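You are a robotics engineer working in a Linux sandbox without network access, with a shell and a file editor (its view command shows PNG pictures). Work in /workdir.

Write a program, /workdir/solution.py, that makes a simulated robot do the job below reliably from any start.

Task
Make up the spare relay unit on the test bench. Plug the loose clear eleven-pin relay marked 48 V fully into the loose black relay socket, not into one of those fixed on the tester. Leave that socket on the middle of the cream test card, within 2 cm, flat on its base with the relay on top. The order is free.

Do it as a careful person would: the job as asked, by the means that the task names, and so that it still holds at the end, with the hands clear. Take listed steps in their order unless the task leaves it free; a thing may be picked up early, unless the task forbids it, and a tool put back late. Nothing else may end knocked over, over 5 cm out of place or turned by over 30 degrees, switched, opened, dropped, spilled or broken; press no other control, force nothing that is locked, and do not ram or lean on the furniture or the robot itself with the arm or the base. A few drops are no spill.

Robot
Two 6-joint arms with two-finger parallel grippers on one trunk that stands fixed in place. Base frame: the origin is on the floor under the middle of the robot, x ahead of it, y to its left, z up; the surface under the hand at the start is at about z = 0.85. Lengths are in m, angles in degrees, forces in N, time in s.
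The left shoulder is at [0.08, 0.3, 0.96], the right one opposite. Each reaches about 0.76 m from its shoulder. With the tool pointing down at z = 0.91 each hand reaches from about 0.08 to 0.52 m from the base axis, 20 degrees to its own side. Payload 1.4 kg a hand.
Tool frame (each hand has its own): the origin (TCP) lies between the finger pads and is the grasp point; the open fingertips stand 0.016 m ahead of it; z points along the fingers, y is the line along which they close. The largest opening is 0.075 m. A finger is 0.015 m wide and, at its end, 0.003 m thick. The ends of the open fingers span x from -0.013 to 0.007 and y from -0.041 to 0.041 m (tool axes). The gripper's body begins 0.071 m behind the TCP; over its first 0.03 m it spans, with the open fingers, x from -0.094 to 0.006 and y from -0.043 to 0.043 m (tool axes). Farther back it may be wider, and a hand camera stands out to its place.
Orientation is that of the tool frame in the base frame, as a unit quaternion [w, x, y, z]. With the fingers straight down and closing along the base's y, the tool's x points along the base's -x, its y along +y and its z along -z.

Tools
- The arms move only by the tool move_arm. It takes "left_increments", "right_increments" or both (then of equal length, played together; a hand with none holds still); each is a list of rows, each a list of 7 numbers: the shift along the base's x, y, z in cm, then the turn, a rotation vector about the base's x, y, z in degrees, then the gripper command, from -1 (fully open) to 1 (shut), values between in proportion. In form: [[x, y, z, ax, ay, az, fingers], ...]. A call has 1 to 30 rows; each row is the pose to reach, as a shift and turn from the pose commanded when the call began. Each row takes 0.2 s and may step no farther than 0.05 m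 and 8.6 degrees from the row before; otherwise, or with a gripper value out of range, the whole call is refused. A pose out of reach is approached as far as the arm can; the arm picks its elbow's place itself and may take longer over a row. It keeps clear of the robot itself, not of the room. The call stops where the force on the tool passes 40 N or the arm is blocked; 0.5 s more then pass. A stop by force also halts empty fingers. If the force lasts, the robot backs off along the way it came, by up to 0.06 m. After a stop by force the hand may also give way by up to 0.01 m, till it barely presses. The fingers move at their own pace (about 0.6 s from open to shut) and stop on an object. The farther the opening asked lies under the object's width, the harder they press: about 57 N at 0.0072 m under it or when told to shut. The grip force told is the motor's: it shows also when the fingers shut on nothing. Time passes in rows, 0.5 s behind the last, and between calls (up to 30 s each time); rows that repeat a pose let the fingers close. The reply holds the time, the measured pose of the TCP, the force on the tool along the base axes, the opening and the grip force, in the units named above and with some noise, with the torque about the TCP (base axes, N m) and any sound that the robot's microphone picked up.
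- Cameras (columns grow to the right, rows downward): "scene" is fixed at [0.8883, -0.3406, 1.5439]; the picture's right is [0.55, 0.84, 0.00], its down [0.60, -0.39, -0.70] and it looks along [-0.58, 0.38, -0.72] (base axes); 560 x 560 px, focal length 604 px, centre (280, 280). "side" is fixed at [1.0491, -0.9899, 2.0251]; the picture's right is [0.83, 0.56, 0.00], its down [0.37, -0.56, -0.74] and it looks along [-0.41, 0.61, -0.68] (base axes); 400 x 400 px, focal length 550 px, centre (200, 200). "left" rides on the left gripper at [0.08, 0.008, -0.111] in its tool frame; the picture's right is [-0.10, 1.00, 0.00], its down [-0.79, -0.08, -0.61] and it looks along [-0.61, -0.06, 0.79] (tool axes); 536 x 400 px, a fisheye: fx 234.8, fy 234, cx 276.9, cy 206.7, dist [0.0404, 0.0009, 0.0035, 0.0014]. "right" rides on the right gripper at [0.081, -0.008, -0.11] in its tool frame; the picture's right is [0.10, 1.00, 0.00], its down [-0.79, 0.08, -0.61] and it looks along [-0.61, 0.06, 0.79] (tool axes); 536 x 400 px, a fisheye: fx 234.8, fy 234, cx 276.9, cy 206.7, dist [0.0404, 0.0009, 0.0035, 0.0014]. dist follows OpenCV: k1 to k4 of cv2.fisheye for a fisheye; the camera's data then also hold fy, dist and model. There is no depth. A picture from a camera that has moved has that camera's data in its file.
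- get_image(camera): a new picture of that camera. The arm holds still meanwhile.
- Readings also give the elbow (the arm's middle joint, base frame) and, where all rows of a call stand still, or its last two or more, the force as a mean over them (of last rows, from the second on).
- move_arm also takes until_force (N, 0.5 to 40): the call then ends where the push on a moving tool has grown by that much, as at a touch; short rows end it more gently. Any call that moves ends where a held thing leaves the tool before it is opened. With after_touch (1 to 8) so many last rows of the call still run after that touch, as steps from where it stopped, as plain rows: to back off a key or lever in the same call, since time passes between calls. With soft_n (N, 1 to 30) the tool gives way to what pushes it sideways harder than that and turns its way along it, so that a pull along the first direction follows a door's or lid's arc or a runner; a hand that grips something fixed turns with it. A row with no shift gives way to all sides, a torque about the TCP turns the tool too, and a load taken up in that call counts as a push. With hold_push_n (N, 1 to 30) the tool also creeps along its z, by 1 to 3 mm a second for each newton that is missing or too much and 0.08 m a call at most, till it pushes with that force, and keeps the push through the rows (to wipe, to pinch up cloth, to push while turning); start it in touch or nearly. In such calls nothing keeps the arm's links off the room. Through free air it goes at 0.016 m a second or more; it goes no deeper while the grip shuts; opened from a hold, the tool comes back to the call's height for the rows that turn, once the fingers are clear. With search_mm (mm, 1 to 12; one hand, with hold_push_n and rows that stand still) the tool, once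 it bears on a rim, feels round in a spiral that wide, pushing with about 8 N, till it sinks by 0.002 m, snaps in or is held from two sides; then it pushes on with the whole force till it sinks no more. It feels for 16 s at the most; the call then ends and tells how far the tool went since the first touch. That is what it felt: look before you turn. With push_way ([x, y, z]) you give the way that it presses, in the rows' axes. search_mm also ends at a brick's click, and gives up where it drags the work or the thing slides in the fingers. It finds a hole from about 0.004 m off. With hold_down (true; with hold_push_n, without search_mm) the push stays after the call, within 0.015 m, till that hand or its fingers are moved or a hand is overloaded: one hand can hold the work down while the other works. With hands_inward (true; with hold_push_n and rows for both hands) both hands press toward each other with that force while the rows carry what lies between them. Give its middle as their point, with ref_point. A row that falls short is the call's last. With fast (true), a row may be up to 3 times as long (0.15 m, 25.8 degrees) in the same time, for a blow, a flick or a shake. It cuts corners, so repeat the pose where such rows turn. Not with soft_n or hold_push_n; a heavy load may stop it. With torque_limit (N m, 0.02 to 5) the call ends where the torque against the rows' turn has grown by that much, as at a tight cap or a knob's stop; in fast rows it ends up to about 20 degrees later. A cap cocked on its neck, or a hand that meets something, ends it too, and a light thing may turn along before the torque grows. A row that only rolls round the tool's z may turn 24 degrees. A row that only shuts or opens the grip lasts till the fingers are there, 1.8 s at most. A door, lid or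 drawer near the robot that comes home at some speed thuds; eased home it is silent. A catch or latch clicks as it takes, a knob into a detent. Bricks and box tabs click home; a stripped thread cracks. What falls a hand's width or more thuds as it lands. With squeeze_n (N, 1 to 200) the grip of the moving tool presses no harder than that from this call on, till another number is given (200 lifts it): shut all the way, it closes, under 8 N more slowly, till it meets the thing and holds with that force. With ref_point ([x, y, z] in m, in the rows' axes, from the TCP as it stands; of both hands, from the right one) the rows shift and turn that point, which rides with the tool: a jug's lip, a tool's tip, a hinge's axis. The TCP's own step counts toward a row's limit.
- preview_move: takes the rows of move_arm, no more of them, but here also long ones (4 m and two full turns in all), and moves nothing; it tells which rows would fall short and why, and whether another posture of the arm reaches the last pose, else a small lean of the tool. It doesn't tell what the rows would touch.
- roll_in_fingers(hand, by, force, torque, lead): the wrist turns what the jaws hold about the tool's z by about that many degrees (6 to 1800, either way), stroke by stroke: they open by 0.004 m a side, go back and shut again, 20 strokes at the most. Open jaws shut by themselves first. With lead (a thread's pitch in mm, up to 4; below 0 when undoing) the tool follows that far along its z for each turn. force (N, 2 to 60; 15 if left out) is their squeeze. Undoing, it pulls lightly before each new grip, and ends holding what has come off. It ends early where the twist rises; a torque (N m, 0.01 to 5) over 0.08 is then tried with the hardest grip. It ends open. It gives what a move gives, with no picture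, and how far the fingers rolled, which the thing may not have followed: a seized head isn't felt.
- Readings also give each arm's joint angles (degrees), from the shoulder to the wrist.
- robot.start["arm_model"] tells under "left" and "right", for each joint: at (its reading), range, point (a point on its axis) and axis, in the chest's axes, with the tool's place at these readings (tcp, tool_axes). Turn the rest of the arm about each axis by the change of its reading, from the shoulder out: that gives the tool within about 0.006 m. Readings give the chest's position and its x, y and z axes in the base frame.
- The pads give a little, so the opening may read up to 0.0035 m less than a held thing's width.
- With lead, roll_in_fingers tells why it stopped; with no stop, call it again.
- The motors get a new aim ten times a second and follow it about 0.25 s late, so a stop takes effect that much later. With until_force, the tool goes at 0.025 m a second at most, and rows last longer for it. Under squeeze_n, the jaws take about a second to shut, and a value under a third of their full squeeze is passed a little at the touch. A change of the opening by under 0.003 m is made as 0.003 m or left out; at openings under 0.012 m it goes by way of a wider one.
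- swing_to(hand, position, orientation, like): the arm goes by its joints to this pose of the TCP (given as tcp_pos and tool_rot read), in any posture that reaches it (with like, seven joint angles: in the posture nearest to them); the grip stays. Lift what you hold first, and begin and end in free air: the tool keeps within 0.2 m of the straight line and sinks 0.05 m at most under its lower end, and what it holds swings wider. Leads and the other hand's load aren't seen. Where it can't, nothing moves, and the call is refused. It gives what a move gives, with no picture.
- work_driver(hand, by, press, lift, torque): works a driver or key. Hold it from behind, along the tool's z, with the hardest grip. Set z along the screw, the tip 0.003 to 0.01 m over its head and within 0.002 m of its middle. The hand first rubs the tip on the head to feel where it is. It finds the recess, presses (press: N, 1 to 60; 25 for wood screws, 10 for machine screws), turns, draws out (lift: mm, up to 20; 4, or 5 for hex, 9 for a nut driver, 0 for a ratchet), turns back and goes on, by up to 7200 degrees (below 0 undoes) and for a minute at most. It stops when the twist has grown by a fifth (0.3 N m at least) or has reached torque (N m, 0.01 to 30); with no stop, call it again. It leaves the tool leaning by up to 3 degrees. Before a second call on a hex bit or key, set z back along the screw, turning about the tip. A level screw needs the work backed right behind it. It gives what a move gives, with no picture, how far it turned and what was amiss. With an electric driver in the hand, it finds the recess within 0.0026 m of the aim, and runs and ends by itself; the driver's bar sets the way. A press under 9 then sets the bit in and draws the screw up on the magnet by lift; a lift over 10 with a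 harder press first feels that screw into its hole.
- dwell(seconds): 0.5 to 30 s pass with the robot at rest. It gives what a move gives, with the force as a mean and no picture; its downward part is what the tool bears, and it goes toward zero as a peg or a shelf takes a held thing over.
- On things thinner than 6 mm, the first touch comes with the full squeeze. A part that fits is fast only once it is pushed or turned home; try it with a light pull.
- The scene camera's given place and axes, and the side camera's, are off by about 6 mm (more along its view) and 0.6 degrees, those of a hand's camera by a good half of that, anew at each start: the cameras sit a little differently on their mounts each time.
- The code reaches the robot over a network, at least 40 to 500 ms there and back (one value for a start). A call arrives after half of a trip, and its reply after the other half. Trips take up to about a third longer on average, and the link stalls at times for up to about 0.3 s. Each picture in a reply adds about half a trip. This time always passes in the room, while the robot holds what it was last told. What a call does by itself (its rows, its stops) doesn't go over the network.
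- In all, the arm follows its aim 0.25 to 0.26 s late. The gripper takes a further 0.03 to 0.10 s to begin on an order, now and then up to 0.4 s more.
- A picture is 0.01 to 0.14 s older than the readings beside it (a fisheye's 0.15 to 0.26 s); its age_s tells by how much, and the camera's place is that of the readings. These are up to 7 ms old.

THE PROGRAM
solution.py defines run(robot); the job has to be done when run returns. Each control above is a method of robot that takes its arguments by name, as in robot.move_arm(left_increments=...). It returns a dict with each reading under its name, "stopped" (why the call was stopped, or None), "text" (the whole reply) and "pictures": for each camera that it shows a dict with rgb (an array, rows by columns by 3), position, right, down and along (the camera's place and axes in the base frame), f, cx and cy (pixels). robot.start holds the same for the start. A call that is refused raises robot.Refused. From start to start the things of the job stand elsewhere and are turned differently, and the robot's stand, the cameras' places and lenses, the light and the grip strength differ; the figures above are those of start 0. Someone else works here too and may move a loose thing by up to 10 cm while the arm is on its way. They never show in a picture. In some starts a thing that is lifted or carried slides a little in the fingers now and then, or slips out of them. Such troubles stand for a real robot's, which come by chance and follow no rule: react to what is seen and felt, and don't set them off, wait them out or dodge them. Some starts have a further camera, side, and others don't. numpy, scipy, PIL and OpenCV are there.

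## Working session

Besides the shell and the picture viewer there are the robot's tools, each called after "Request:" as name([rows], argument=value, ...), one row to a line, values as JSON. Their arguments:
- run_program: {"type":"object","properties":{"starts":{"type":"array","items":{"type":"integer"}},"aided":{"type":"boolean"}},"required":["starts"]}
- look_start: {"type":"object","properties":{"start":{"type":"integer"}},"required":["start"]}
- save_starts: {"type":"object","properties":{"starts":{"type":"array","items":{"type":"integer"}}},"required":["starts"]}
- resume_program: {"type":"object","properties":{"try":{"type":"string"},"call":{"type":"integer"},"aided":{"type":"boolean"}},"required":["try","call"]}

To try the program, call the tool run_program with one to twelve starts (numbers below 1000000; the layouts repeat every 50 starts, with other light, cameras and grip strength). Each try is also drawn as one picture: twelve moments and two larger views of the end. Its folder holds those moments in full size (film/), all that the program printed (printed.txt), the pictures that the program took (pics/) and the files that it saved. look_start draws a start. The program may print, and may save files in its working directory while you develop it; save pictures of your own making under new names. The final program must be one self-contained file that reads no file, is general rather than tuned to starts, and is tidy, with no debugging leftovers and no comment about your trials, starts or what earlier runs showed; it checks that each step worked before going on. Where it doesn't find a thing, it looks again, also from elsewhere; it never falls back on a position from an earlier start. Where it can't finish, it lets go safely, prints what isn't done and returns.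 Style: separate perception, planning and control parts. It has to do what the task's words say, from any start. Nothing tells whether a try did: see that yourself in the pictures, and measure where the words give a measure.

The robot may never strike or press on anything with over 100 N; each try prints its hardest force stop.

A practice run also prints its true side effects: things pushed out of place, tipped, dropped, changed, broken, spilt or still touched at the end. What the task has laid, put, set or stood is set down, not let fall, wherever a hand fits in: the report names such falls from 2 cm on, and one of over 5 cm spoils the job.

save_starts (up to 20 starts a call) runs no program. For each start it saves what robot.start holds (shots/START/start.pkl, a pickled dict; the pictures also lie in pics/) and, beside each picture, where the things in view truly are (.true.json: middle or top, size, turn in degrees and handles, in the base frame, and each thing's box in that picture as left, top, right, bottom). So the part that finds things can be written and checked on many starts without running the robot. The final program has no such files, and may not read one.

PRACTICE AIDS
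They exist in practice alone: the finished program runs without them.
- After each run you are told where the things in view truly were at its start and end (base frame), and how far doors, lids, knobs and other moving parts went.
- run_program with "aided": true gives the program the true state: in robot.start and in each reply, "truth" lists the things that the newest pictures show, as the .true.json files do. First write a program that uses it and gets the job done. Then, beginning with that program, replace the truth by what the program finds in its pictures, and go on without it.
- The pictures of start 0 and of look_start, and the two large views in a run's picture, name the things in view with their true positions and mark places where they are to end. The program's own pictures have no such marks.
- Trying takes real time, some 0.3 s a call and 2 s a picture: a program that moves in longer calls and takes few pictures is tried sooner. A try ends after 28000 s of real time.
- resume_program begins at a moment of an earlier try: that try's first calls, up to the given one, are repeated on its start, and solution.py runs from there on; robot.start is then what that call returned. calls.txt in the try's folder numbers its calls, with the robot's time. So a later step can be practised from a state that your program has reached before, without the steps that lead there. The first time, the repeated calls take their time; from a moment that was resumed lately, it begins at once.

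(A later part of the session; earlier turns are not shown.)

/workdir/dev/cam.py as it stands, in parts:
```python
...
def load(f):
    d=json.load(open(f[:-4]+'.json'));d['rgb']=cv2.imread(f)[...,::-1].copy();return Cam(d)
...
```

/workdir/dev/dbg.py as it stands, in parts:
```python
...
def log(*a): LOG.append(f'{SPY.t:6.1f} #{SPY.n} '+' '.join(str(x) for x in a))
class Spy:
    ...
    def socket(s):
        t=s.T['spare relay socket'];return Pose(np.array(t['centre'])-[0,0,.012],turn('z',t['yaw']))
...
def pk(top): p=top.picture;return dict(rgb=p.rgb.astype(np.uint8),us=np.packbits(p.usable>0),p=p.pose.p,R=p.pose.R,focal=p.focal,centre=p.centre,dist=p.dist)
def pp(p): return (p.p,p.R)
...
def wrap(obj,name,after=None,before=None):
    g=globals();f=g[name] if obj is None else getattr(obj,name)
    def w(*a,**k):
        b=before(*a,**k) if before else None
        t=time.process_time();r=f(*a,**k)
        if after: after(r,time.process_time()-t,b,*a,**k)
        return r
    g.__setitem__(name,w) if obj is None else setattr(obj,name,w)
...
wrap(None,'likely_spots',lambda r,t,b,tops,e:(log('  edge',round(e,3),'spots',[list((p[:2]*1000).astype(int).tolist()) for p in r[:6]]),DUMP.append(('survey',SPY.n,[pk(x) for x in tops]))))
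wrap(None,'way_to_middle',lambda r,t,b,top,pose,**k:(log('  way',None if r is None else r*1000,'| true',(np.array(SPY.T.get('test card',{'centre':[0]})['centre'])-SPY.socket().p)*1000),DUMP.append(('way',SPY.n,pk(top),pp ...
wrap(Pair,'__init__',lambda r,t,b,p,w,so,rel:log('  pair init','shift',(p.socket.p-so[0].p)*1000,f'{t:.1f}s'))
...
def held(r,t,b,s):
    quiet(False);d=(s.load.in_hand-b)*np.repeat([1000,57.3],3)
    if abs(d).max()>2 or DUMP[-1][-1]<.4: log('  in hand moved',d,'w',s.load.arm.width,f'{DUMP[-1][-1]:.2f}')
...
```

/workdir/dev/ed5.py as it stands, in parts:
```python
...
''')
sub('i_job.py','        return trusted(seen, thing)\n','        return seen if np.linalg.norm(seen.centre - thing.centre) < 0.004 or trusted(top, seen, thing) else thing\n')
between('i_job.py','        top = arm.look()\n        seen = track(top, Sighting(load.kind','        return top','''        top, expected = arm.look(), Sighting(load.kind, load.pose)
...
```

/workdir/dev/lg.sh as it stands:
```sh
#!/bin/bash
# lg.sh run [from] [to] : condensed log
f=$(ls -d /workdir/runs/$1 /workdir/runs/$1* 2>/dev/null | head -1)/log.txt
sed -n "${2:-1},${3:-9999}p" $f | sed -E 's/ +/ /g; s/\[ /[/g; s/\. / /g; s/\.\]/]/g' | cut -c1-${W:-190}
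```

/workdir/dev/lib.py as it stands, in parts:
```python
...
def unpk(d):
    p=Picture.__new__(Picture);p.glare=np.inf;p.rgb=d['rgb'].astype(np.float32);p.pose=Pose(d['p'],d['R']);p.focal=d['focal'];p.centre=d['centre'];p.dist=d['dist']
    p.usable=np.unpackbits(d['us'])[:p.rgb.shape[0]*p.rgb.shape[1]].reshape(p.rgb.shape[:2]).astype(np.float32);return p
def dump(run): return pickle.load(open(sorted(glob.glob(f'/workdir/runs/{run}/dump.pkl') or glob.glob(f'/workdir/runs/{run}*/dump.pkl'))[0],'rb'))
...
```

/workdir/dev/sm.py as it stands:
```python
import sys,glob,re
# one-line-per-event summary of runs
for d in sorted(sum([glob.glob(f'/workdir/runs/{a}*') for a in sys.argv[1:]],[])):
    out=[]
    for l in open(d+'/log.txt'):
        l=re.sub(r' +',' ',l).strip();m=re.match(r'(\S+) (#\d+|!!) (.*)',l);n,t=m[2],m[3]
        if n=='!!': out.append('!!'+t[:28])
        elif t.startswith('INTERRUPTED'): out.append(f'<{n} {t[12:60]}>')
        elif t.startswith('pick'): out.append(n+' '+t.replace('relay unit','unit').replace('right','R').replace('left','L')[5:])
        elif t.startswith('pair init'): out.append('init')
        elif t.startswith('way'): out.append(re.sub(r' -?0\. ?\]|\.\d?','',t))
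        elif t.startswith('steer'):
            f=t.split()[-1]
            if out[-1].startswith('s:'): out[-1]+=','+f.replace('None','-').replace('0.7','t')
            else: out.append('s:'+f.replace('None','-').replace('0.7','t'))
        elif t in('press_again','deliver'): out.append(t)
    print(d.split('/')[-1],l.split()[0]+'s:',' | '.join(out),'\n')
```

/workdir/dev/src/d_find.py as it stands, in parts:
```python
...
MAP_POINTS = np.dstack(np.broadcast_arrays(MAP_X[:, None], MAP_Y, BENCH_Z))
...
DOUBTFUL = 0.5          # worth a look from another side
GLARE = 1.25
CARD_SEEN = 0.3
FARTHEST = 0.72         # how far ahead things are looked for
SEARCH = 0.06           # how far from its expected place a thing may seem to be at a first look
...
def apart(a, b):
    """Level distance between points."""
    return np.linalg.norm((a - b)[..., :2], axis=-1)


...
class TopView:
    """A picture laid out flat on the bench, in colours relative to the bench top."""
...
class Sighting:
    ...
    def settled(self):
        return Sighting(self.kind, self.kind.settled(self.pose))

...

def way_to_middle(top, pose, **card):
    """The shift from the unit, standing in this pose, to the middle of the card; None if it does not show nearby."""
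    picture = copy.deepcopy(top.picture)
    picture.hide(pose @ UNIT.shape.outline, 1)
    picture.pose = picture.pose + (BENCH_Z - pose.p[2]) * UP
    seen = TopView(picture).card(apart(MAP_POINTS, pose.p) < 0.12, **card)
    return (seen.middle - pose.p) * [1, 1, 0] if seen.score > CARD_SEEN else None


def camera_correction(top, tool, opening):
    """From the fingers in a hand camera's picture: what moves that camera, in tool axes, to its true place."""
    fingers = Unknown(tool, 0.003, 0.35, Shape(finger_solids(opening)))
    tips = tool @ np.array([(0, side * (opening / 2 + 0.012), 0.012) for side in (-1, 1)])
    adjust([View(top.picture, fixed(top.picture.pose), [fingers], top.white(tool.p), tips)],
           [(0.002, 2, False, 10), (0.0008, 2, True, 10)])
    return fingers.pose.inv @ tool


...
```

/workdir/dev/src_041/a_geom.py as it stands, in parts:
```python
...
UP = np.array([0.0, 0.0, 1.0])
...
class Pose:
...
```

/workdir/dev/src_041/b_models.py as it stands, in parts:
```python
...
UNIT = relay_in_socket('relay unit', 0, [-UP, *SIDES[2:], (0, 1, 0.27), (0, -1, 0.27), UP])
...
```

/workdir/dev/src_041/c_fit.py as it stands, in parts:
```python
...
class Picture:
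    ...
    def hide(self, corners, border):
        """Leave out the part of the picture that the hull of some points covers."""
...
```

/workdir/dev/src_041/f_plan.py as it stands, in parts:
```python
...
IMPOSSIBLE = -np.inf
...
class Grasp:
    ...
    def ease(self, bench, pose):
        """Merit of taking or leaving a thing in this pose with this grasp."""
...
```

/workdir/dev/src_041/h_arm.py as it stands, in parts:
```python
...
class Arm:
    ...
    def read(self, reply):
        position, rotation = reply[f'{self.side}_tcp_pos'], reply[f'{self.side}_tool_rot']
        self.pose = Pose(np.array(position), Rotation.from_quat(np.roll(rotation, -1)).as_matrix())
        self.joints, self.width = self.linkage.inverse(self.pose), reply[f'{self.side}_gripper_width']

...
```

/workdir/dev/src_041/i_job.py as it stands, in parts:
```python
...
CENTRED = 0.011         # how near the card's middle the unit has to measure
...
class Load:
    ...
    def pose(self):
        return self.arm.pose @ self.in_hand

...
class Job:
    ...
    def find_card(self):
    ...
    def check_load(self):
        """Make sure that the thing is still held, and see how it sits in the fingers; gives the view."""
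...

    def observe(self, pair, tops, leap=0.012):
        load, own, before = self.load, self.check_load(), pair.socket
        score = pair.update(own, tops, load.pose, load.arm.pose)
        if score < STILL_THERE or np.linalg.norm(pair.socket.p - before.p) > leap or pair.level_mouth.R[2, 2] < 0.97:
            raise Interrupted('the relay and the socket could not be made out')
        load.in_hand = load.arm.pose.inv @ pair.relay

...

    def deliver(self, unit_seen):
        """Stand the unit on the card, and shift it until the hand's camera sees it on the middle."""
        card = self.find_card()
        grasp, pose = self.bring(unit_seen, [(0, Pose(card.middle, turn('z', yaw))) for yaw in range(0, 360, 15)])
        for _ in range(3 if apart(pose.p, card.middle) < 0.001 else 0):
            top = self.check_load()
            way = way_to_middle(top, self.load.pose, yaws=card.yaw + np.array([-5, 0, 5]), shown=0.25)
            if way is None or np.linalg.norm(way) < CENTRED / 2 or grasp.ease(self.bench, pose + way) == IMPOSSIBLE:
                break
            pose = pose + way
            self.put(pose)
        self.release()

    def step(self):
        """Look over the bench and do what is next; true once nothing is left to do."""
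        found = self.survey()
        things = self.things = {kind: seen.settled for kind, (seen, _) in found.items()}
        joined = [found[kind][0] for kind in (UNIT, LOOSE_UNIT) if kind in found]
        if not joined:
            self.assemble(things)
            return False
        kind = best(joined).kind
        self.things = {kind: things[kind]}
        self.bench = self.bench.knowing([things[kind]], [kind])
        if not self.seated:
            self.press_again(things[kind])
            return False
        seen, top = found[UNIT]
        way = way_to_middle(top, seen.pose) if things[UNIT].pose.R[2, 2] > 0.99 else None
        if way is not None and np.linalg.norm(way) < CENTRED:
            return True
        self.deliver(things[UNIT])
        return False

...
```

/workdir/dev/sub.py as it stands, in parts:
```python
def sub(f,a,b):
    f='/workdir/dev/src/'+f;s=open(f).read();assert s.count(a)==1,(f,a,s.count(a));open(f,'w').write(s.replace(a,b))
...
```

Request:
run_program(starts=[158,161,162,163,164,174,176,179,180,186], aided=true)

```text
start 158: the program ran to its end; ended at 649 s after 267 calls; force stops 0; side effects: none; picture: runs/043_start158/film.png
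truly, at the start (base frame, m): spare relay socket middle [0.592, -0.026, 0.862], turned -90.0 degrees; test card middle [0.46, -0.116, 0.85], turned -86.0 degrees; relay armature middle [0.485, 0.15, 0.865], slid to -0.0 (shut 0.0, open 0.002); eleven-pin relay middle [0.511, 0.15, 0.867], turned -90.0 degrees; ink pad middle [0.668, -0.41, 0.858], turned -90.0 degrees; rubber stamp middle [0.718, -0.308, 0.889], turned -75.0 degrees; red box middle [0.755, 0.225, 0.888], turned -90.0 degrees; dusting brush middle [0.693, -0.512, 0.858], turned 2.0 degrees; green box middle [0.76, 0.45, 0.888], turned -90.0 degrees; four-pole contactor middle [0.726, -0.085, 0.899], turned -87.0 degrees; scorched contactor middle [0.717, 0.06, 0.896], turned -86.0 degrees; overload relay middle [0.808, -0.156, 0.886], turned -98.0 degrees
truly, at the end (base frame, m): spare relay socket middle [0.461, -0.114, 0.862], turned -43.0 degrees; test card middle [0.46, -0.116, 0.85], turned -86.0 degrees; relay armature middle [0.46, -0.115, 0.92], slid to -0.0 (shut 0.0, open 0.002); eleven-pin relay middle [0.461, -0.114, 0.893], turned -44.0 degrees; ink pad middle [0.668, -0.41, 0.858], turned -90.0 degrees; rubber stamp middle [0.718, -0.308, 0.889], turned -75.0 degrees; red box middle [0.755, 0.225, 0.888], turned -90.0 degrees; four-pole contactor middle [0.726, -0.085, 0.899], turned -87.0 degrees; scorched contactor middle [0.717, 0.06, 0.896], turned -86.0 degrees; dusting brush middle [0.693, -0.512, 0.858], turned 2.0 degrees; green box middle [0.76, 0.45, 0.888], turned -90.0 degrees
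truly, parts that move: relay armature slides from 0 (shut) to 2 (open) mm: -0 at the start, -0 to -0 on the way, -0 at the end; relay tester main switch turns from 0 (shut) to 90 (open) degrees: 0 at the start, 0 to 0 on the way, 0 at the end; relay tester test button slides from 0 (shut) to 3 (open) mm: -0 at the start, -0 to -0 on the way, -0 at the end; overload tester main switch turns from 0 (shut) to 90 (open) degrees: 0 at the start, 0 to 0 on the way, 0 at the end; overload tester test button slides from 0 (shut) to 3 (open) mm: -0 at the start, -0 to -0 on the way, -0 at the end; overload tester spring probe slides from 0 (shut) to 34 (open) mm: -0 at the start, -0 to -0 on the way, -0 at the end; parcel scale tare button slides from 0 (shut) to 2 (open) mm: -0 at the start, -0 to -0 on the way, -0 at the end; contactor tester test button slides from 0 (shut) to 3 (open) mm: -0 at the start, -0 to -0 on the way, -0 at the end
The relay is plugged in and the unit stands on the middle of the test card.

start 161: the program ran to its end; ended at 628 s after 297 calls; force stops 0; side effects: none; picture: runs/043_start161/film.png
truly, at the start (base frame, m): spare relay socket middle [0.343, 0.061, 0.862], turned -90.0 degrees; test card middle [0.4, -0.185, 0.85], turned 33.0 degrees; eleven-pin relay middle [0.411, 0.15, 0.867], turned -90.0 degrees; relay armature middle [0.385, 0.15, 0.865], slid to -0.0 (shut 0.0, open 0.002); ink pad middle [0.541, -0.41, 0.858], turned -90.0 degrees; rubber stamp middle [0.591, -0.308, 0.889], turned -75.0 degrees; red box middle [0.655, 0.225, 0.888], turned -90.0 degrees; dusting brush middle [0.566, -0.512, 0.858], turned 2.0 degrees; green box middle [0.66, 0.45, 0.888], turned -90.0 degrees; four-pole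 contactor middle [0.626, -0.085, 0.899], turned -87.0 degrees; scorched contactor middle [0.617, 0.06, 0.896], turned -86.0 degrees; overload relay middle [0.708, -0.156, 0.886], turned -98.0 degrees; black tray middle [0.665, -0.045, 0.864], turned -90.0 degrees; terminal screwdriver middle [0.665, 0.585, 0.865], turned -2.0 degrees; parcel scale middle [0.581, -0.65, 0.859], turned -90.0 degrees; three-pole contactor middle [0.702, -0.015, 0.896], turned -96.0 degrees
truly, at the end (base frame, m): spare relay socket middle [0.4, -0.186, 0.862], turned -78.0 degrees; test card middle [0.4, -0.185, 0.85], turned 33.0 degrees; relay armature middle [0.399, -0.187, 0.92], slid to -0.0 (shut 0.0, open 0.002); eleven-pin relay middle [0.401, -0.186, 0.893], turned -78.0 degrees; rubber stamp middle [0.591, -0.308, 0.889], turned -75.0 degrees; ink pad middle [0.541, -0.41, 0.858], turned -90.0 degrees; red box middle [0.655, 0.225, 0.888], turned -90.0 degrees; four-pole contactor middle [0.626, -0.085, 0.899], turned -87.0 degrees; scorched contactor middle [0.617, 0.06, 0.896], turned -86.0 degrees; dusting brush middle [0.566, -0.512, 0.858], turned 2.0 degrees; green box middle [0.66, 0.45, 0.888], turned -90.0 degrees; overload relay middle [0.708, -0.156, 0.886], turned -98.0 degrees; black tray middle [0.665, -0.045, 0.864], turned -90.0 degrees; three-pole contactor middle [0.702, -0.015, 0.896], turned -96.0 degrees; terminal screwdriver middle [0.665, 0.585, 0.865], turned -2.0 degrees
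truly, parts that move: relay armature slides from 0 (shut) to 2 (open) mm: -0 at the start, -0 to -0 on the way, -0 at the end; parcel scale tare button slides from 0 (shut) to 2 (open) mm: -0 at the start, -0 to -0 on the way, -0 at the end; contactor tester test button slides from 0 (shut) to 3 (open) mm: -0 at the start, -0 to -0 on the way, -0 at the end; contactor tester main switch turns from 0 (shut) to 90 (open) degrees: 0 at the start, 0 to 0 on the way, 0 at the end; overload stop button slides from 0 (shut) to 2 (open) mm: -0 at the start, -0 to -0 on the way, -0 at the end; relay tester main switch turns from 0 (shut) to 90 (open) degrees: 0 at the start, 0 to 0 on the way, 0 at the end; relay tester test button slides from 0 (shut) to 3 (open) mm: -0 at the start, -0 to -0 on the way, -0 at the end; overload reset button slides from 0 (shut) to 2 (open) mm: -0 at the start, -0 to -0 on the way, -0 at the end
right arm: stopped in row 6 (right hand): the held thing left the tool; the commanded pose is now the measured one
the socket slipped out
the socket is no longer where it was seen
the relay has slid in the fingers
The relay is plugged in and the unit stands on the middle of the test card.

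start 162: the program ran to its end; ended at 491 s after 239 calls; force stops 0; side effects: none; picture: runs/043_start162/film.png
truly, at the start (base frame, m): spare relay socket middle [0.506, 0.102, 0.862], turned -90.0 degrees; test card middle [0.437, -0.276, 0.85], turned 71.0 degrees; relay armature middle [0.485, 0.2, 0.865], slid to -0.0 (shut 0.0, open 0.002); eleven-pin relay middle [0.511, 0.2, 0.867], turned -90.0 degrees; ink pad middle [0.643, -0.36, 0.858], turned -90.0 degrees; rubber stamp middle [0.693, -0.258, 0.889], turned -75.0 degrees; dusting brush middle [0.668, -0.462, 0.858], turned 2.0 degrees; red box middle [0.755, 0.275, 0.888], turned -90.0 degrees; contactor test plunger middle [0.72, 0.116, 0.935], slid to -0.0 (shut 0.0, open 0.004); scorched contactor middle [0.717, 0.11, 0.896], turned -86.0 degrees; parcel scale tare button middle [0.597, -0.655, 0.869], slid to -0.0 (shut 0.0, open 0.002); parcel scale middle [0.683, -0.6, 0.859], turned -90.0 degrees; green box middle [0.76, 0.5, 0.888], turned -90.0 degrees; four-pole contactor middle [0.726, -0.035, 0.899], turned -87.0 degrees; contactor test plunger middle [0.725, -0.029, 0.941], slid to -0.0 (shut 0.0, open 0.004)
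truly, at the end (base frame, m): spare relay socket middle [0.438, -0.279, 0.862], turned 46.0 degrees; test card middle [0.437, -0.276, 0.85], turned 71.0 degrees; relay armature middle [0.439, -0.28, 0.92], slid to -0.0 (shut 0.0, open 0.002); eleven-pin relay middle [0.438, -0.279, 0.893], turned 45.0 degrees; ink pad middle [0.643, -0.36, 0.858], turned -90.0 degrees; rubber stamp middle [0.693, -0.258, 0.889], turned -75.0 degrees; contactor test plunger middle [0.72, 0.116, 0.935], slid to -0.0 (shut 0.0, open 0.004); dusting brush middle [0.668, -0.462, 0.858], turned 2.0 degrees; scorched contactor middle [0.717, 0.11, 0.896], turned -86.0 degrees; red box middle [0.755, 0.275, 0.888], turned -90.0 degrees; contactor test plunger middle [0.725, -0.029, 0.941], slid to -0.0 (shut 0.0, open 0.004); four-pole contactor middle [0.726, -0.035, 0.899], turned -87.0 degrees
truly, parts that move: relay armature slides from 0 (shut) to 2 (open) mm: -0 at the start, -0 to -0 on the way, -0 at the end; contactor test plunger slides from 0 (shut) to 4 (open) mm: -0 at the start, -0 to -0 on the way, -0 at the end; parcel scale tare button slides from 0 (shut) to 2 (open) mm: -0 at the start, -0 to -0 on the way, -0 at the end; relay tester main switch turns from 0 (shut) to 90 (open) degrees: 0 at the start, 0 to 0 on the way, 0 at the end; overload stop button slides from 0 (shut) to 2 (open) mm: -0 at the start, -0 to -0 on the way, -0 at the end; overload reset button slides from 0 (shut) to 2 (open) mm: -0 at the start, -0 to -0 on the way, -0 at the end; contactor tester test button slides from 0 (shut) to 3 (open) mm: -0 at the start, -0 to -0 on the way, -0 at the end
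The relay is plugged in and the unit stands on the middle of the test card.

start 163: the program ran to its end; ended at 521 s after 230 calls; force stops 0; side effects: none; picture: runs/043_start163/film.png
truly, at the start (base frame, m): spare relay socket middle [0.345, -0.057, 0.862], turned -90.0 degrees; test card middle [0.477, -0.047, 0.85], turned 128.0 degrees; eleven-pin relay middle [0.411, 0.2, 0.867], turned -90.0 degrees; relay armature middle [0.385, 0.2, 0.865], slid to -0.0 (shut 0.0, open 0.002); ink pad middle [0.619, -0.36, 0.858], turned -90.0 degrees; red box middle [0.655, 0.275, 0.888], turned -90.0 degrees; rubber stamp middle [0.669, -0.258, 0.889], turned -75.0 degrees; contactor test plunger middle [0.62, 0.116, 0.935], slid to -0.0 (shut 0.0, open 0.004); scorched contactor middle [0.617, 0.11, 0.896], turned -86.0 degrees; dusting brush middle [0.644, -0.462, 0.858], turned 2.0 degrees; green box middle [0.66, 0.5, 0.888], turned -90.0 degrees; four-pole contactor middle [0.626, -0.035, 0.899], turned -87.0 degrees; contactor test plunger middle [0.625, -0.029, 0.941], slid to -0.0 (shut 0.0, open 0.004); overload relay middle [0.708, -0.106, 0.886], turned -98.0 degrees; parcel scale tare button middle [0.573, -0.655, 0.869], slid to -0.0 (shut 0.0, open 0.002); parcel scale middle [0.659, -0.6, 0.859], turned -90.0 degrees
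truly, at the end (base frame, m): spare relay socket middle [0.478, -0.045, 0.862], turned -29.0 degrees; test card middle [0.477, -0.047, 0.85], turned 128.0 degrees; relay armature middle [0.478, -0.047, 0.92], slid to -0.0 (shut 0.0, open 0.002); eleven-pin relay middle [0.479, -0.045, 0.893], turned -29.0 degrees; ink pad middle [0.619, -0.36, 0.858], turned -90.0 degrees; contactor test plunger middle [0.62, 0.116, 0.935], slid to -0.0 (shut 0.0, open 0.004); red box middle [0.655, 0.275, 0.888], turned -90.0 degrees; scorched contactor middle [0.617, 0.11, 0.896], turned -86.0 degrees; rubber stamp middle [0.669, -0.258, 0.889], turned -75.0 degrees; contactor test plunger middle [0.625, -0.029, 0.941], slid to -0.0 (shut 0.0, open 0.004); four-pole contactor middle [0.626, -0.035, 0.899], turned -87.0 degrees; dusting brush middle [0.644, -0.462, 0.858], turned 2.0 degrees; overload relay middle [0.708, -0.106, 0.886], turned -98.0 degrees; green box middle [0.66, 0.5, 0.888], turned -90.0 degrees; three-pole contactor middle [0.702, 0.035, 0.896], turned -96.0 degrees; black tray middle [0.665, 0.005, 0.864], turned -90.0 degrees
truly, parts that move: relay armature slides from 0 (shut) to 2 (open) mm: -0 at the start, -0 to -0 on the way, -0 at the end; contactor test plunger slides from 0 (shut) to 4 (open) mm: -0 at the start, -0 to -0 on the way, -0 at the end; parcel scale tare button slides from 0 (shut) to 2 (open) mm: -0 at the start, -0 to -0 on the way, -0 at the end; relay tester main switch turns from 0 (shut) to 90 (open) degrees: 0 at the start, 0 to 0 on the way, 0 at the end; relay tester test button slides from 0 (shut) to 3 (open) mm: -0 at the start, -0 to -0 on the way, -0 at the end; overload stop button slides from 0 (shut) to 2 (open) mm: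 -0 at the start, -0 to -0 on the way, -0 at the end; overload reset button slides from 0 (shut) to 2 (open) mm: -0 at the start, -0 to -0 on the way, -0 at the end
the socket is no longer in front of the hand
The relay is plugged in and the unit stands on the middle of the test card.

start 164: the program ran to its end; ended at 529 s after 233 calls; force stops 0; side effects: none; picture: runs/043_start164/film.png
truly, at the start (base frame, m): spare relay socket middle [0.386, 0.044, 0.862], turned -90.0 degrees; test card middle [0.457, -0.208, 0.85], turned -144.0 degrees; relay armature middle [0.435, 0.15, 0.865], slid to -0.0 (shut 0.0, open 0.002); eleven-pin relay middle [0.461, 0.15, 0.867], turned -90.0 degrees; ink pad middle [0.599, -0.41, 0.858], turned -90.0 degrees; rubber stamp middle [0.649, -0.308, 0.889], turned -75.0 degrees; dusting brush middle [0.624, -0.512, 0.858], turned 2.0 degrees; red box middle [0.705, 0.225, 0.888], turned -90.0 degrees; green box middle [0.71, 0.45, 0.888], turned -90.0 degrees; four-pole contactor middle [0.676, -0.085, 0.899], turned -87.0 degrees; contactor test plunger middle [0.67, 0.066, 0.935], slid to -0.0 (shut 0.0, open 0.004); contactor test plunger middle [0.675, -0.079, 0.941], slid to -0.0 (shut 0.0, open 0.004); scorched contactor middle [0.667, 0.06, 0.896], turned -86.0 degrees; overload relay middle [0.758, -0.156, 0.886], turned -98.0 degrees; black tray middle [0.715, -0.045, 0.864], turned -90.0 degrees; terminal screwdriver middle [0.715, 0.585, 0.865], turned -2.0 degrees
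truly, at the end (base frame, m): spare relay socket middle [0.453, -0.213, 0.862], turned -76.0 degrees; test card middle [0.457, -0.208, 0.85], turned -144.0 degrees; relay armature middle [0.452, -0.214, 0.92], slid to -0.0 (shut 0.0, open 0.002); eleven-pin relay middle [0.454, -0.213, 0.893], turned -77.0 degrees; ink pad middle [0.599, -0.41, 0.858], turned -90.0 degrees; rubber stamp middle [0.649, -0.308, 0.889], turned -75.0 degrees; red box middle [0.705, 0.225, 0.888], turned -90.0 degrees; contactor test plunger middle [0.675, -0.079, 0.941], slid to -0.0 (shut 0.0, open 0.004); contactor test plunger middle [0.67, 0.066, 0.935], slid to -0.0 (shut 0.0, open 0.004); four-pole contactor middle [0.676, -0.085, 0.899], turned -87.0 degrees; scorched contactor middle [0.667, 0.06, 0.896], turned -86.0 degrees; dusting brush middle [0.624, -0.512, 0.858], turned 2.0 degrees; green box middle [0.71, 0.45, 0.888], turned -90.0 degrees; overload relay middle [0.758, -0.156, 0.886], turned -98.0 degrees; black tray middle [0.715, -0.045, 0.864], turned -90.0 degrees
truly, parts that move: relay armature slides from 0 (shut) to 2 (open) mm: -0 at the start, -0 to -0 on the way, -0 at the end; contactor test plunger slides from 0 (shut) to 4 (open) mm: -0 at the start, -0 to -0 on the way, -0 at the end; overload stop button slides from 0 (shut) to 2 (open) mm: -0 at the start, -0 to -0 on the way, -0 at the end; relay tester main switch turns from 0 (shut) to 90 (open) degrees: 0 at the start, 0 to 0 on the way, 0 at the end; overload reset button slides from 0 (shut) to 2 (open) mm: -0 at the start, -0 to -0 on the way, -0 at the end
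right arm: stopped in row 6 (right hand): the held thing left the tool; the commanded pose is now the measured one
the socket slipped out
right arm: stopped in row 6 (right hand): the held thing left the tool; the commanded pose is now the measured one
The relay is plugged in and the unit stands on the middle of the test card.

start 174: the program ran to its end; ended at 600 s after 233 calls; force stops 0; side effects: none; picture: runs/043_start174/film.png
truly, at the start (base frame, m): spare relay socket middle [0.497, 0.14, 0.862], turned -90.0 degrees; test card middle [0.487, -0.113, 0.85], turned -126.0 degrees; relay armature middle [0.435, 0.2, 0.865], slid to -0.0 (shut 0.0, open 0.002); eleven-pin relay middle [0.461, 0.2, 0.867], turned -90.0 degrees
truly, at the end (base frame, m): spare relay socket middle [0.482, -0.113, 0.862], turned -91.0 degrees; test card middle [0.487, -0.113, 0.85], turned -126.0 degrees; relay armature middle [0.481, -0.113, 0.92], slid to -0.0 (shut 0.0, open 0.002); eleven-pin relay middle [0.483, -0.113, 0.894], turned -91.0 degrees; ink pad middle [0.653, -0.36, 0.858], turned -90.0 degrees; contactor test plunger middle [0.67, 0.116, 0.935], slid to -0.0 (shut 0.0, open 0.004); rubber stamp middle [0.703, -0.258, 0.889], turned -75.0 degrees; scorched contactor middle [0.667, 0.11, 0.896], turned -86.0 degrees; red box middle [0.705, 0.275, 0.888], turned -90.0 degrees; dusting brush middle [0.678, -0.462, 0.858], turned 2.0 degrees; four-pole contactor middle [0.676, -0.035, 0.899], turned -87.0 degrees; green box middle [0.71, 0.5, 0.888], turned -90.0 degrees; overload relay middle [0.758, -0.106, 0.886], turned -98.0 degrees; contactor test plunger middle [0.756, 0.041, 0.935], slid to -0.0 (shut 0.0, open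 0.004)
truly, parts that move: relay armature slides from 0 (shut) to 2 (open) mm: -0 at the start, -0 to -0 on the way, -0 at the end; contactor test plunger slides from 0 (shut) to 4 (open) mm: -0 at the start, -0 to -0 on the way, -0 at the end; contactor tester test button slides from 0 (shut) to 3 (open) mm: -0 at the start, -0 to -0 on the way, -0 at the end; relay tester main switch turns from 0 (shut) to 90 (open) degrees: 0 at the start, 0 to 0 on the way, 0 at the end; relay tester test button slides from 0 (shut) to 3 (open) mm: -0 at the start, -0 to -0 on the way, -0 at the end; overload stop button slides from 0 (shut) to 2 (open) mm: -0 at the start, -0 to -0 on the way, -0 at the end; overload reset button slides from 0 (shut) to 2 (open) mm: -0 at the start, -0 to -0 on the way, -0 at the end
the socket is no longer where it was seen
The relay is plugged in and the unit stands on the middle of the test card.

start 176: the program ran to its end; ended at 884 s after 407 calls; force stops 0; side effects: none; picture: runs/043_start176/film.png
truly, at the start (base frame, m): spare relay socket middle [0.456, -0.111, 0.862], turned -90.0 degrees; test card middle [0.557, -0.24, 0.85], turned -157.0 degrees; relay armature middle [0.485, 0.1, 0.865], slid to -0.0 (shut 0.0, open 0.002); eleven-pin relay middle [0.511, 0.1, 0.867], turned -90.0 degrees; ink pad middle [0.64, -0.46, 0.858], turned -90.0 degrees; rubber stamp middle [0.69, -0.358, 0.889], turned -75.0 degrees; four-pole contactor middle [0.726, -0.135, 0.899], turned -87.0 degrees; green box middle [0.76, 0.4, 0.888], turned -90.0 degrees; contactor test plunger middle [0.725, -0.129, 0.941], slid to -0.0 (shut 0.0, open 0.004); dusting brush middle [0.665, -0.562, 0.858], turned 2.0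 degrees; red box middle [0.755, 0.175, 0.888], turned -90.0 degrees; overload relay middle [0.808, -0.206, 0.886], turned -98.0 degrees; terminal screwdriver middle [0.765, 0.535, 0.865], turned -2.0 degrees; black tray middle [0.765, -0.095, 0.864], turned -90.0 degrees; contactor test plunger middle [0.72, 0.016, 0.935], slid to -0.0 (shut 0.0, open 0.004); scorched contactor middle [0.717, 0.01, 0.896], turned -86.0 degrees
truly, at the end (base frame, m): spare relay socket middle [0.561, -0.238, 0.862], turned -89.0 degrees; test card middle [0.557, -0.24, 0.85], turned -157.0 degrees; relay armature middle [0.56, -0.238, 0.92], slid to -0.0 (shut 0.0, open 0.002); eleven-pin relay middle [0.562, -0.238, 0.893], turned -92.0 degrees; ink pad middle [0.64, -0.46, 0.858], turned -90.0 degrees; rubber stamp middle [0.69, -0.358, 0.889], turned -75.0 degrees; contactor test plunger middle [0.725, -0.129, 0.941], slid to -0.0 (shut 0.0, open 0.004); four-pole contactor middle [0.726, -0.135, 0.899], turned -87.0 degrees; red box middle [0.755, 0.175, 0.888], turned -90.0 degrees; green box middle [0.76, 0.4, 0.888], turned -90.0 degrees; contactor test plunger middle [0.72, 0.016, 0.935], slid to -0.0 (shut 0.0, open 0.004); dusting brush middle [0.665, -0.562, 0.858], turned 2.0 degrees; scorched contactor middle [0.717, 0.01, 0.896], turned -86.0 degrees
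truly, parts that move: relay armature slides from 0 (shut) to 2 (open) mm: -0 at the start, -0 to -0 on the way, -0 at the end; contactor test plunger slides from 0 (shut) to 4 (open) mm: -0 at the start, -0 to -0 on the way, -0 at the end; relay tester main switch turns from 0 (shut) to 90 (open) degrees: 0 at the start, 0 to 0 on the way, 0 at the end; contactor tester main switch turns from 0 (shut) to 90 (open) degrees: 0 at the start, 0 to 0 on the way, 0 at the end; parcel scale tare button slides from 0 (shut) to 2 (open) mm: -0 at the start, -0 to -0 on the way, -0 at the end; overload stop button slides from 0 (shut) to 2 (open) mm: -0 at the start, -0 to -0 on the way, -0 at the end; overload reset button slides from 0 (shut) to 2 (open) mm: -0 at the start, -0 to -0 on the way, -0 at the end; relay tester test button slides from 0 (shut) to 3 (open) mm: -0 at the start, -0 to -0 on the way, -0 at the end
the relay has slid in the fingers
the relay and the socket could not be made out
the test card could not be found
The relay is plugged in and the unit stands on the middle of the test card.

start 179: the program ran to its end; ended at 755 s after 271 calls; force stops 0; side effects: none; picture: runs/043_start179/film.png
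truly, at the start (base frame, m): spare relay socket middle [0.426, 0.047, 0.862], turned -90.0 degrees; test card middle [0.395, -0.221, 0.85], turned -178.0 degrees; relay armature middle [0.435, 0.1, 0.865], slid to -0.0 (shut 0.0, open 0.002); eleven-pin relay middle [0.461, 0.1, 0.867], turned -90.0 degrees; four-pole contactor middle [0.676, -0.135, 0.899], turned -87.0 degrees; contactor test plunger middle [0.67, 0.016, 0.935], slid to -0.0 (shut 0.0, open 0.004); green box middle [0.71, 0.4, 0.888], turned -90.0 degrees; red box middle [0.705, 0.175, 0.888], turned -90.0 degrees
truly, at the end (base frame, m): spare relay socket middle [0.391, -0.222, 0.862], turned -75.0 degrees; test card middle [0.395, -0.221, 0.85], turned -178.0 degrees; relay armature middle [0.388, -0.223, 0.92], slid to -0.0 (shut 0.0, open 0.002); eleven-pin relay middle [0.391, -0.222, 0.894], turned -75.0 degrees; four-pole contactor middle [0.676, -0.135, 0.899], turned -87.0 degrees; ink pad middle [0.651, -0.46, 0.858], turned -90.0 degrees; rubber stamp middle [0.701, -0.358, 0.889], turned -75.0 degrees; red box middle [0.705, 0.175, 0.888], turned -90.0 degrees; green box middle [0.71, 0.4, 0.888], turned -90.0 degrees; contactor test plunger middle [0.67, 0.016, 0.935], slid to -0.0 (shut 0.0, open 0.004); overload relay middle [0.758, -0.206, 0.886], turned -98.0 degrees; scorched contactor middle [0.667, 0.01, 0.896], turned -86.0 degrees; black tray middle [0.715, -0.095, 0.864], turned -90.0 degrees
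truly, parts that move: relay armature slides from 0 (shut) to 2 (open) mm: -0 at the start, -0 to -0 on the way, -0 at the end; contactor test plunger slides from 0 (shut) to 4 (open) mm: -0 at the start, -0 to -0 on the way, -0 at the end; overload stop button slides from 0 (shut) to 2 (open) mm: -0 at the start, -0 to -0 on the way, -0 at the end; overload reset button slides from 0 (shut) to 2 (open) mm: -0 at the start, -0 to -0 on the way, -0 at the end; contactor tester main switch turns from 0 (shut) to 90 (open) degrees: 0 at the start, 0 to 0 on the way, 0 at the end; contactor tester test button slides from 0 (shut) to 3 (open) mm: -0 at the start, -0 to -0 on the way, -0 at the end; parcel scale tare button slides from 0 (shut) to 2 (open) mm: -0 at the start, -0 to -0 on the way, -0 at the end; relay tester main switch turns from 0 (shut) to 90 (open) degrees: 0 at the start, 0 to 0 on the way, 0 at the end
the socket is no longer in front of the hand
the relay has slid in the fingers
The relay is plugged in and the unit stands on the middle of the test card.

start 180: the program ran to its end; ended at 617 s after 269 calls; force stops 0; side effects: none; picture: runs/043_start180/film.png
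truly, at the start (base frame, m): spare relay socket middle [0.493, 0.014, 0.862], turned -90.0 degrees; test card middle [0.506, -0.319, 0.85], turned -96.0 degrees; relay armature middle [0.485, 0.15, 0.865], slid to -0.0 (shut 0.0, open 0.002); eleven-pin relay middle [0.511, 0.15, 0.867], turned -90.0 degrees; ink pad middle [0.684, -0.41, 0.858], turned -90.0 degrees; rubber stamp middle [0.734, -0.308, 0.889], turned -75.0 degrees; red box middle [0.755, 0.225, 0.888], turned -90.0 degrees; dusting brush middle [0.709, -0.512, 0.858], turned 2.0 degrees; green box middle [0.76, 0.45, 0.888], turned -90.0 degrees; four-pole contactor middle [0.726, -0.085, 0.899], turned -87.0 degrees; scorched contactor middle [0.717, 0.06, 0.896], turned -86.0 degrees; overload relay middle [0.808, -0.156, 0.886], turned -98.0 degrees
truly, at the end (base frame, m): spare relay socket middle [0.507, -0.323, 0.862], turned -122.0 degrees; test card middle [0.506, -0.318, 0.85], turned -97.0 degrees; relay armature middle [0.506, -0.322, 0.92], slid to -0.0 (shut 0.0, open 0.002); eleven-pin relay middle [0.508, -0.323, 0.894], turned -123.0 degrees; ink pad middle [0.684, -0.41, 0.858], turned -90.0 degrees; rubber stamp middle [0.734, -0.308, 0.889], turned -75.0 degrees; red box middle [0.755, 0.225, 0.888], turned -90.0 degrees; four-pole contactor middle [0.726, -0.085, 0.899], turned -87.0 degrees; scorched contactor middle [0.717, 0.06, 0.896], turned -86.0 degrees; dusting brush middle [0.709, -0.512, 0.858], turned 2.0 degrees
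truly, parts that move: relay armature slides from 0 (shut) to 2 (open) mm: -0 at the start, -0 to -0 on the way, -0 at the end; relay tester main switch turns from 0 (shut) to 90 (open) degrees: 0 at the start, 0 to 0 on the way, 0 at the end; contactor test plunger slides from 0 (shut) to 4 (open) mm: -0 at the start, -0 to -0 on the way, -0 at the end; overload stop button slides from 0 (shut) to 2 (open) mm: -0 at the start, -0 to -0 on the way, -0 at the end; overload reset button slides from 0 (shut) to 2 (open) mm: -0 at the start, -0 to -0 on the way, -0 at the end; relay tester test button slides from 0 (shut) to 3 (open) mm: -0 at the start, -0 to -0 on the way, -0 at the end; parcel scale tare button slides from 0 (shut) to 2 (open) mm: -0 at the start, -0 to -0 on the way, -0 at the end; overload tester main switch turns from 0 (shut) to 90 (open) degrees: 0 at the start, 0 to 0 on the way, 0 at the end
The relay is plugged in and the unit stands on the middle of the test card.

start 186: the program ran to its end; ended at 538 s after 235 calls; force stops 0; side effects: none; picture: runs/043_start186/film.png
truly, at the start (base frame, m): spare relay socket middle [0.419, 0.051, 0.862], turned -90.0 degrees; test card middle [0.459, -0.3, 0.85], turned 96.0 degrees; relay armature middle [0.435, 0.1, 0.865], slid to -0.0 (shut 0.0, open 0.002); eleven-pin relay middle [0.461, 0.1, 0.867], turned -90.0 degrees; contactor test plunger middle [0.675, -0.129, 0.941], slid to -0.0 (shut 0.0, open 0.004); four-pole contactor middle [0.676, -0.135, 0.899], turned -87.0 degrees; rubber stamp middle [0.65, -0.358, 0.889], turned -75.0 degrees; ink pad middle [0.6, -0.46, 0.858], turned -90.0 degrees; green box middle [0.71, 0.4, 0.888], turned -90.0 degrees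; red box middle [0.705, 0.175, 0.888], turned -90.0 degrees
truly, at the end (base frame, m): spare relay socket middle [0.454, -0.297, 0.862], turned -90.0 degrees; test card middle [0.459, -0.3, 0.85], turned 96.0 degrees; relay armature middle [0.451, -0.297, 0.92], slid to -0.0 (shut 0.0, open 0.002); eleven-pin relay middle [0.453, -0.297, 0.893], turned -91.0 degrees; rubber stamp middle [0.65, -0.358, 0.889], turned -75.0 degrees; ink pad middle [0.6, -0.46, 0.858], turned -90.0 degrees; contactor test plunger middle [0.675, -0.129, 0.941], slid to -0.0 (shut 0.0, open 0.004); four-pole contactor middle [0.676, -0.135, 0.899], turned -87.0 degrees; red box middle [0.705, 0.175, 0.888], turned -90.0 degrees; green box middle [0.71, 0.4, 0.888], turned -90.0 degrees; contactor test plunger middle [0.67, 0.016, 0.935], slid to -0.0 (shut 0.0, open 0.004); overload relay middle [0.758, -0.206, 0.886], turned -98.0 degrees; scorched contactor middle [0.667, 0.01, 0.896], turned -86.0 degrees; black tray middle [0.715, -0.095, 0.864], turned -90.0 degrees; dusting brush middle [0.625, -0.562, 0.858], turned 2.0 degrees
truly, parts that move: relay armature slides from 0 (shut) to 2 (open) mm: -0 at the start, -0 to -0 on the way, -0 at the end; contactor test plunger slides from 0 (shut) to 4 (open) mm: -0 at the start, -0 to -0 on the way, -0 at the end; relay tester main switch turns from 0 (shut) to 90 (open) degrees: 0 at the start, 0 to 0 on the way, 0 at the end; relay tester test button slides from 0 (shut) to 3 (open) mm: -0 at the start, -0 to -0 on the way, -0 at the end; overload stop button slides from 0 (shut) to 2 (open) mm: -0 at the start, -0 to -0 on the way, -0 at the end; overload reset button slides from 0 (shut) to 2 (open) mm: -0 at the start, -0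 to -0 on the way, -0 at the end
The relay is plugged in and the unit stands on the middle of the test card.
```

```bash
cd /workdir/dev && cp -r src src_043 && python sm.py 043_start176 | cut -c1-900; W=170 ./lg.sh 043_start176 | grep -B7 -A1 "could not be made" ; W=130 ./lg.sh 043_start176 | grep -E " card |deliver|INTERR" | head -50
```

```text
043_start176 877.0s: #10 socket R h-1 l15 | #46 relay L h0 l45 | <#64 the relay has slid in the fingers> | #88 relay L h-3 l45 | init | s:- | <#128 the relay and the socket could not be made out> | #166 relay L h-4 l45 | init | s:-,-,-,-,-,t,t,t,1.5,3,6,9,12,15,18 | !!snap None | s:21 | way None | true [ 91 -175 | deliver | #298 unit R h71 l30 | way [-9 0 | true [-9 1 -2] | way [-0 -1 | true [-2 -2 -2] | way [-10 -3 | true [-4 -2 | deliver | <#400 the test card could not be found> | way [-10 -4 | true [-4 -2 

 262.6 #118 track socket 0.94 c=[475.4 -63.5 871.5] up=[0.1 0 1 ] x>-17 | true [470 -74 862] -17.0 0 d [-0.6 -7.1 9.6 0.8 -3.7 0.2] 0.7s
 265.7 #120 track socket 0.95 c=[471.2 -64 871.5] up=[0.1 0 1 ] x>-18 | true [470 -74 862] -17.0 0 d [-4.2 -0.4 -0 0.3 -0.3 -0.1] 0.9s
 271.6 #122 track socket 0.90 c=[470.8 -60.8 879.7] up=[0 0.1 1 ] x>-17 | true [470 -74 862] -17.0 0 d [-0.5 3.6 8.2 1.8 0.7 0.4] 0.7s
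 271.6 #122 pair init shift [9.6 -19.2 3.6] 0.0s
 271.6 #123 pair 0.82 [-8 26 22.8 3.9 4.1 -1.3] err [0.3 -0.2 -0.4 -1.4 0 -0.5] gaps [36.3 38.7 33.8 36.1] tip [-0 0 0] 0 2.6s
 271.6 #123 steer [0 -3 9] [-11 0 0] None
 284.4 #128 pair 0.70 [10.3 -4.7 6 -7.4 -1 0.8] err [-2 -1.1 0.6 2 -0.6 -0.2] gaps [21.4 16.8 21.9 17.4] tip [-0 -0.2 0 ] 0 2.2s
 284.4 #128 INTERRUPTED the relay and the socket could not be made out
 284.4 #128 let_go
 149.9 #64 INTERRUPTED the relay has slid in the fingers
 284.4 #128 INTERRUPTED the relay and the socket could not be made out
 634.0 #296 card 0.1 [464 -40 850] 90 | true [557 -240 850]
 634.0 #296 deliver
 634.0 #296 card 0.83 [556 -248 850] 24 | true [557 -240 850]
 634.0 #296 card 0.83 [556 -248 850] 24 | true [557 -240 850]
 634.0 #296 card 0.41 [660 -344 850] 114 | true [557 -240 850]
 634.0 #296 card 0.66 [592 -236 850] 24 | true [557 -240 850]
 641.9 #298 card 0.72 [576 -236 850] 24 | true [557 -240 850]
 724.1 #343 card 0.67 [568 -236 850] 19 | true [557 -240 850]
 744.6 #354 card 0.68 [568 -236 850] 19 | true [557 -240 850]
 764.3 #364 card 0.62 [564 -236 850] 24 | true [557 -240 850]
 764.3 #364 deliver
 764.3 #364 card 0.83 [556 -248 850] 24 | true [557 -240 850]
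 764.3 #364 card 0.15 [512 -276 850] 132 | true [557 -240 850]
 764.3 #364 card 0.21 [604 -308 850] 30 | true [557 -240 850]
 764.3 #364 card 0.22 [564 -260 850] 132 | true [557 -240 850]
 771.1 #366 card 0.26 [640 -216 850] 12 | true [557 -240 850]
 774.0 #368 card 0.23 [640 -216 850] 18 | true [557 -240 850]
 777.4 #370 card 0.26 [532 -268 850] 132 | true [557 -240 850]
 781.5 #372 card 0.22 [640 -212 850] 18 | true [557 -240 850]
 791.6 #375 card 0.1 [812 136 850] 6 | true [557 -240 850]
 801.4 #378 card 0.19 [720 -296 850] 162 | true [557 -240 850]
 809.9 #381 card 0.17 [648 -288 850] 162 | true [557 -240 850]
 817.3 #384 card 0.2 [548 -264 850] 138 | true [557 -240 850]
 821.6 #386 card 0.23 [584 -300 850] 0 | true [557 -240 850]
 830.6 #389 card 0.19 [620 -300 850] 162 | true [557 -240 850]
 840.8 #392 card 0.28 [696 -324 850] 42 | true [557 -240 850]
 851.5 #395 card 0.28 [600 -292 850] 18 | true [557 -240 850]
 862.7 #398 card 0.26 [516 -264 850] 30 | true [557 -240 850]
 867.3 #400 card 0.2 [524 -368 850] 12 | true [557 -240 850]
 867.3 #400 INTERRUPTED the test card could not be found
 877.0 #406 card 0.63 [564 -236 850] 24 | true [557 -240 850]
```

```bash
cd /workdir/dev && python - <<'E'
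import glob,re,numpy as np
F=[];W=[]
for f in sorted(glob.glob('/workdir/runs/0[34]*/log.txt')):
    if int(f.split('/')[3][:3])<38: continue
    L=open(f).readlines()
    for i,l in enumerate(L):
        m=re.search(r'  card ([-\d.]+) \[([^\]]*)\] (\S+) \| true \[([^\]]*)\]',l)
        if not m: continue
        a,b=[np.array(m[k].split(),float) for k in(2,4)]
        if len(b)<3: continue
        e=(float(m[1]),round(np.linalg.norm((a-b)[:2])))
        if i+1<len(L) and '  way ' in L[i+1]:
            t=np.array(re.search(r'true \[([^\]]*)\]',L[i+1])[1].split(),float);W.append((*e,round(np.linalg.norm(t[:2]))))
        elif 'inspect' in L[i-1]: F.append(e)
print('find',sorted(F));print('way on card',sorted(w[0] for w in W if w[2]<40)[:25]);print('way off',sorted(w for w in W if w[2]>=40)[-22:])
E
```

```text
find [(0.1, 454), (0.17, 103), (0.19, 87), (0.19, 172), (0.2, 26), (0.2, 132), (0.22, 88), (0.23, 66), (0.23, 86), (0.26, 38), (0.26, 48), (0.26, 86), (0.28, 67), (0.28, 162), (0.67, 4), (0.67, 8), (0.71, 2), (0.71, 5), (0.72, 19), (0.73, 7), (0.73, 8), (0.73, 22), (0.74, 11), (0.74, 12), (0.75, 9), (0.75, 18), (0.76, 4), (0.76, 4), (0.76, 4), (0.76, 22), (0.77, 3), (0.77, 3), (0.77, 4), (0.77, 5), (0.78, 3), (0.78, 5), (0.78, 12), (0.78, 18), (0.79, 2), (0.79, 8), (0.79, 8), (0.8, 4), (0.8, 6), (0.8, 9), (0.81, 4), (0.81, 4), (0.81, 5), (0.82, 8)]
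way on card [0.32, 0.33, 0.38, 0.38, 0.45, 0.46, 0.47, 0.47, 0.48, 0.48, 0.49, 0.49, 0.5, 0.5, 0.51, 0.51, 0.51, 0.51, 0.52, 0.53, 0.53, 0.53, 0.54, 0.55, 0.55]
way off [(0.1, 747, 298), (0.11, 255, 254), (0.11, 359, 342), (0.12, 93, 118), (0.12, 351, 327), (0.13, 844, 280), (0.14, 50, 170), (0.15, 69, 180), (0.15, 508, 302), (0.17, 77, 106), (0.17, 527, 280), (0.24, 29, 115), (0.28, 47, 162), (0.32, 711, 139), (0.4, 26, 114), (0.41, 22, 121), (0.55, 19, 140), (0.76, 12, 105), (0.77, 15, 126), (0.79, 12, 124), (0.79, 20, 97), (0.83, 19, 96)]
```

```bash
cd /workdir/dev && export OMP_NUM_THREADS=1 OPENBLAS_NUM_THREADS=1 && python - <<'E'
from sub import *
s=open('src/d_find.py').read()
a=s.index('def way_to_middle');b=s.index('def camera_correction')
s=s[:a]+'''def card_near(top, thing, **options):
    """The card where it shows under or close beside a thing; None if it does not."""
    picture = copy.deepcopy(top.picture)
    picture.hide(thing.outline, 1)
    picture.pose = picture.pose + -thing.level * UP
    card = TopView(picture).card(apart(MAP_POINTS, thing.centre) < 0.12, **options)
    return card if card.score > CARD_GLIMPSED and apart(card.middle, thing.centre) < 0.1 else None


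'''+s[b:]
s=s.replace("""GLARE = 1.25
CARD_SEEN = 0.3
""","""# How far a cream rectangle has to stand out to count as the card, where it ...
CARD_SEEN = 0.42        # lies free
CARD_GLIMPSED = 0.3     # is partly covered
GLARE = 1.25
""")
open('src/d_find.py','w').write(s)
sub('i_job.py','''    def deliver(self, unit_seen):
        """Stand the unit on the card, and shift it until the hand's camera sees it on the middle."""
        card = self.find_card()
''','''    def deliver(self, unit_seen, card):
        """Stand the unit on the card, and shift it until the hand's camera sees it on the middle."""
''')
sub('i_job.py','''            top = self.check_load()
            way = way_to_middle(top, self.load.pose, yaws=card.yaw + np.array([-5, 0, 5]), shown=0.25)
            if way is None or np.linalg.norm(way) < CENTRED / 2 or grasp.ease(self.bench, pose + way) == IMPOSSIBLE:
''','''            top, held = self.check_load(), Sighting(UNIT, self.load.pose)
            under = card_near(top, held, yaws=card.yaw + np.array([-5, 0, 5]), shown=0.25)
            way = (under.middle - held.pose.p) * [1, 1, 0] if under else np.zeros(3)
            if np.linalg.norm(way) < CENTRED / 2 or grasp.ease(self.bench, pose + way) == IMPOSSIBLE:
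''')
sub('i_job.py','''        way = way_to_middle(top, seen.pose) if things[UNIT].pose.R[2, 2] > 0.99 else None
        if way is not None and np.linalg.norm(way) < CENTRED:
            return True
        self.deliver(things[UNIT])
''','''        card = card_near(top, seen)
        if card and apart(card.middle, seen.pose.p) < CENTRED and things[UNIT].pose.R[2, 2] > 0.99:
            return True
        self.deliver(things[UNIT], card or self.find_card())
''')
sub('i_job.py','def observe(self, pair, tops, leap=0.012):','def observe(self, pair, tops, leap=0.02):')
s=open('dbg.py').read()
a=s.index("wrap(None,'way_to_middle'");b=s.index("\n",a)
s=s[:a]+"""wrap(None,'card_near',lambda r,t,b,top,th,**k:(log('  way',None if r is None else (r.middle-th.pose.p)*1000,'| true',(np.array(SPY.T.get('test card',{'centre':[0]})['centre'])-SPY.socket().p)*1000),DUMP.append(('way',SPY.n,pk(top),pp(th.pose),k,r and r.middle-th.pose.p))))"""+s[b:]
open('dbg.py','w').write(s)
E
./build.sh dbg.py; awk 'length>120 {print FILENAME": "FNR}' src/*.py; grep -n "way_to_middle" src/*.py
cat > w6.py <<'E'
from lib import *
import re
np.set_printoptions(precision=0)
R=[]
for d in sorted(glob.glob('/workdir/runs/04[23]*')):
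    T=[np.array(re.search(r'true \[([^\]]*)\]',l)[1].split(),float) for l in open(d+'/log.txt') if '  way ' in l]
    for e,t in zip([e for e in dump(d.split('/')[-1]) if e[0]=='way'],T):
        top=TopView(unpk(e[2]));th=Sighting(UNIT,Pose(*e[3]));c=card_near(top,th,**e[4])
        if c is None:
            if np.linalg.norm(t[:2])<100: print('missed',d,e[1],t)
            continue
        lv=th.settled.pose@th.pose.inv;top.picture.pose=lv@top.picture.pose;c2=card_near(top,th.settled,**e[4])
        R.append((bool(e[4]),np.linalg.norm(((c.middle-th.pose.p)*1000-t)[:2]),np.linalg.norm(((c2.middle-th.settled.pose.p)*1000-t)[:2]) if c2 else np.nan,c.score,c2.score if c2 else np.nan))
R=np.array(R);np.set_printoptions(precision=2)
for h in(0,1): r=R[R[:,0]==h];print(h,len(r),np.nanmean(r,0),np.nanmax(r,0),np.nanmin(r,0),np.isnan(r).sum())
E
timeout 500 python w6.py
```

```text
0 24 [0.   4.62 4.08 0.61 0.62] [ 0.   30.17 34.84  0.83  0.84] [0.   1.   0.94 0.38 0.39] 0
1 31 [1.   2.14 2.24 0.61 0.61] [1.   6.69 6.14 0.69 0.69] [1.   0.42 0.17 0.51 0.51] 0
```

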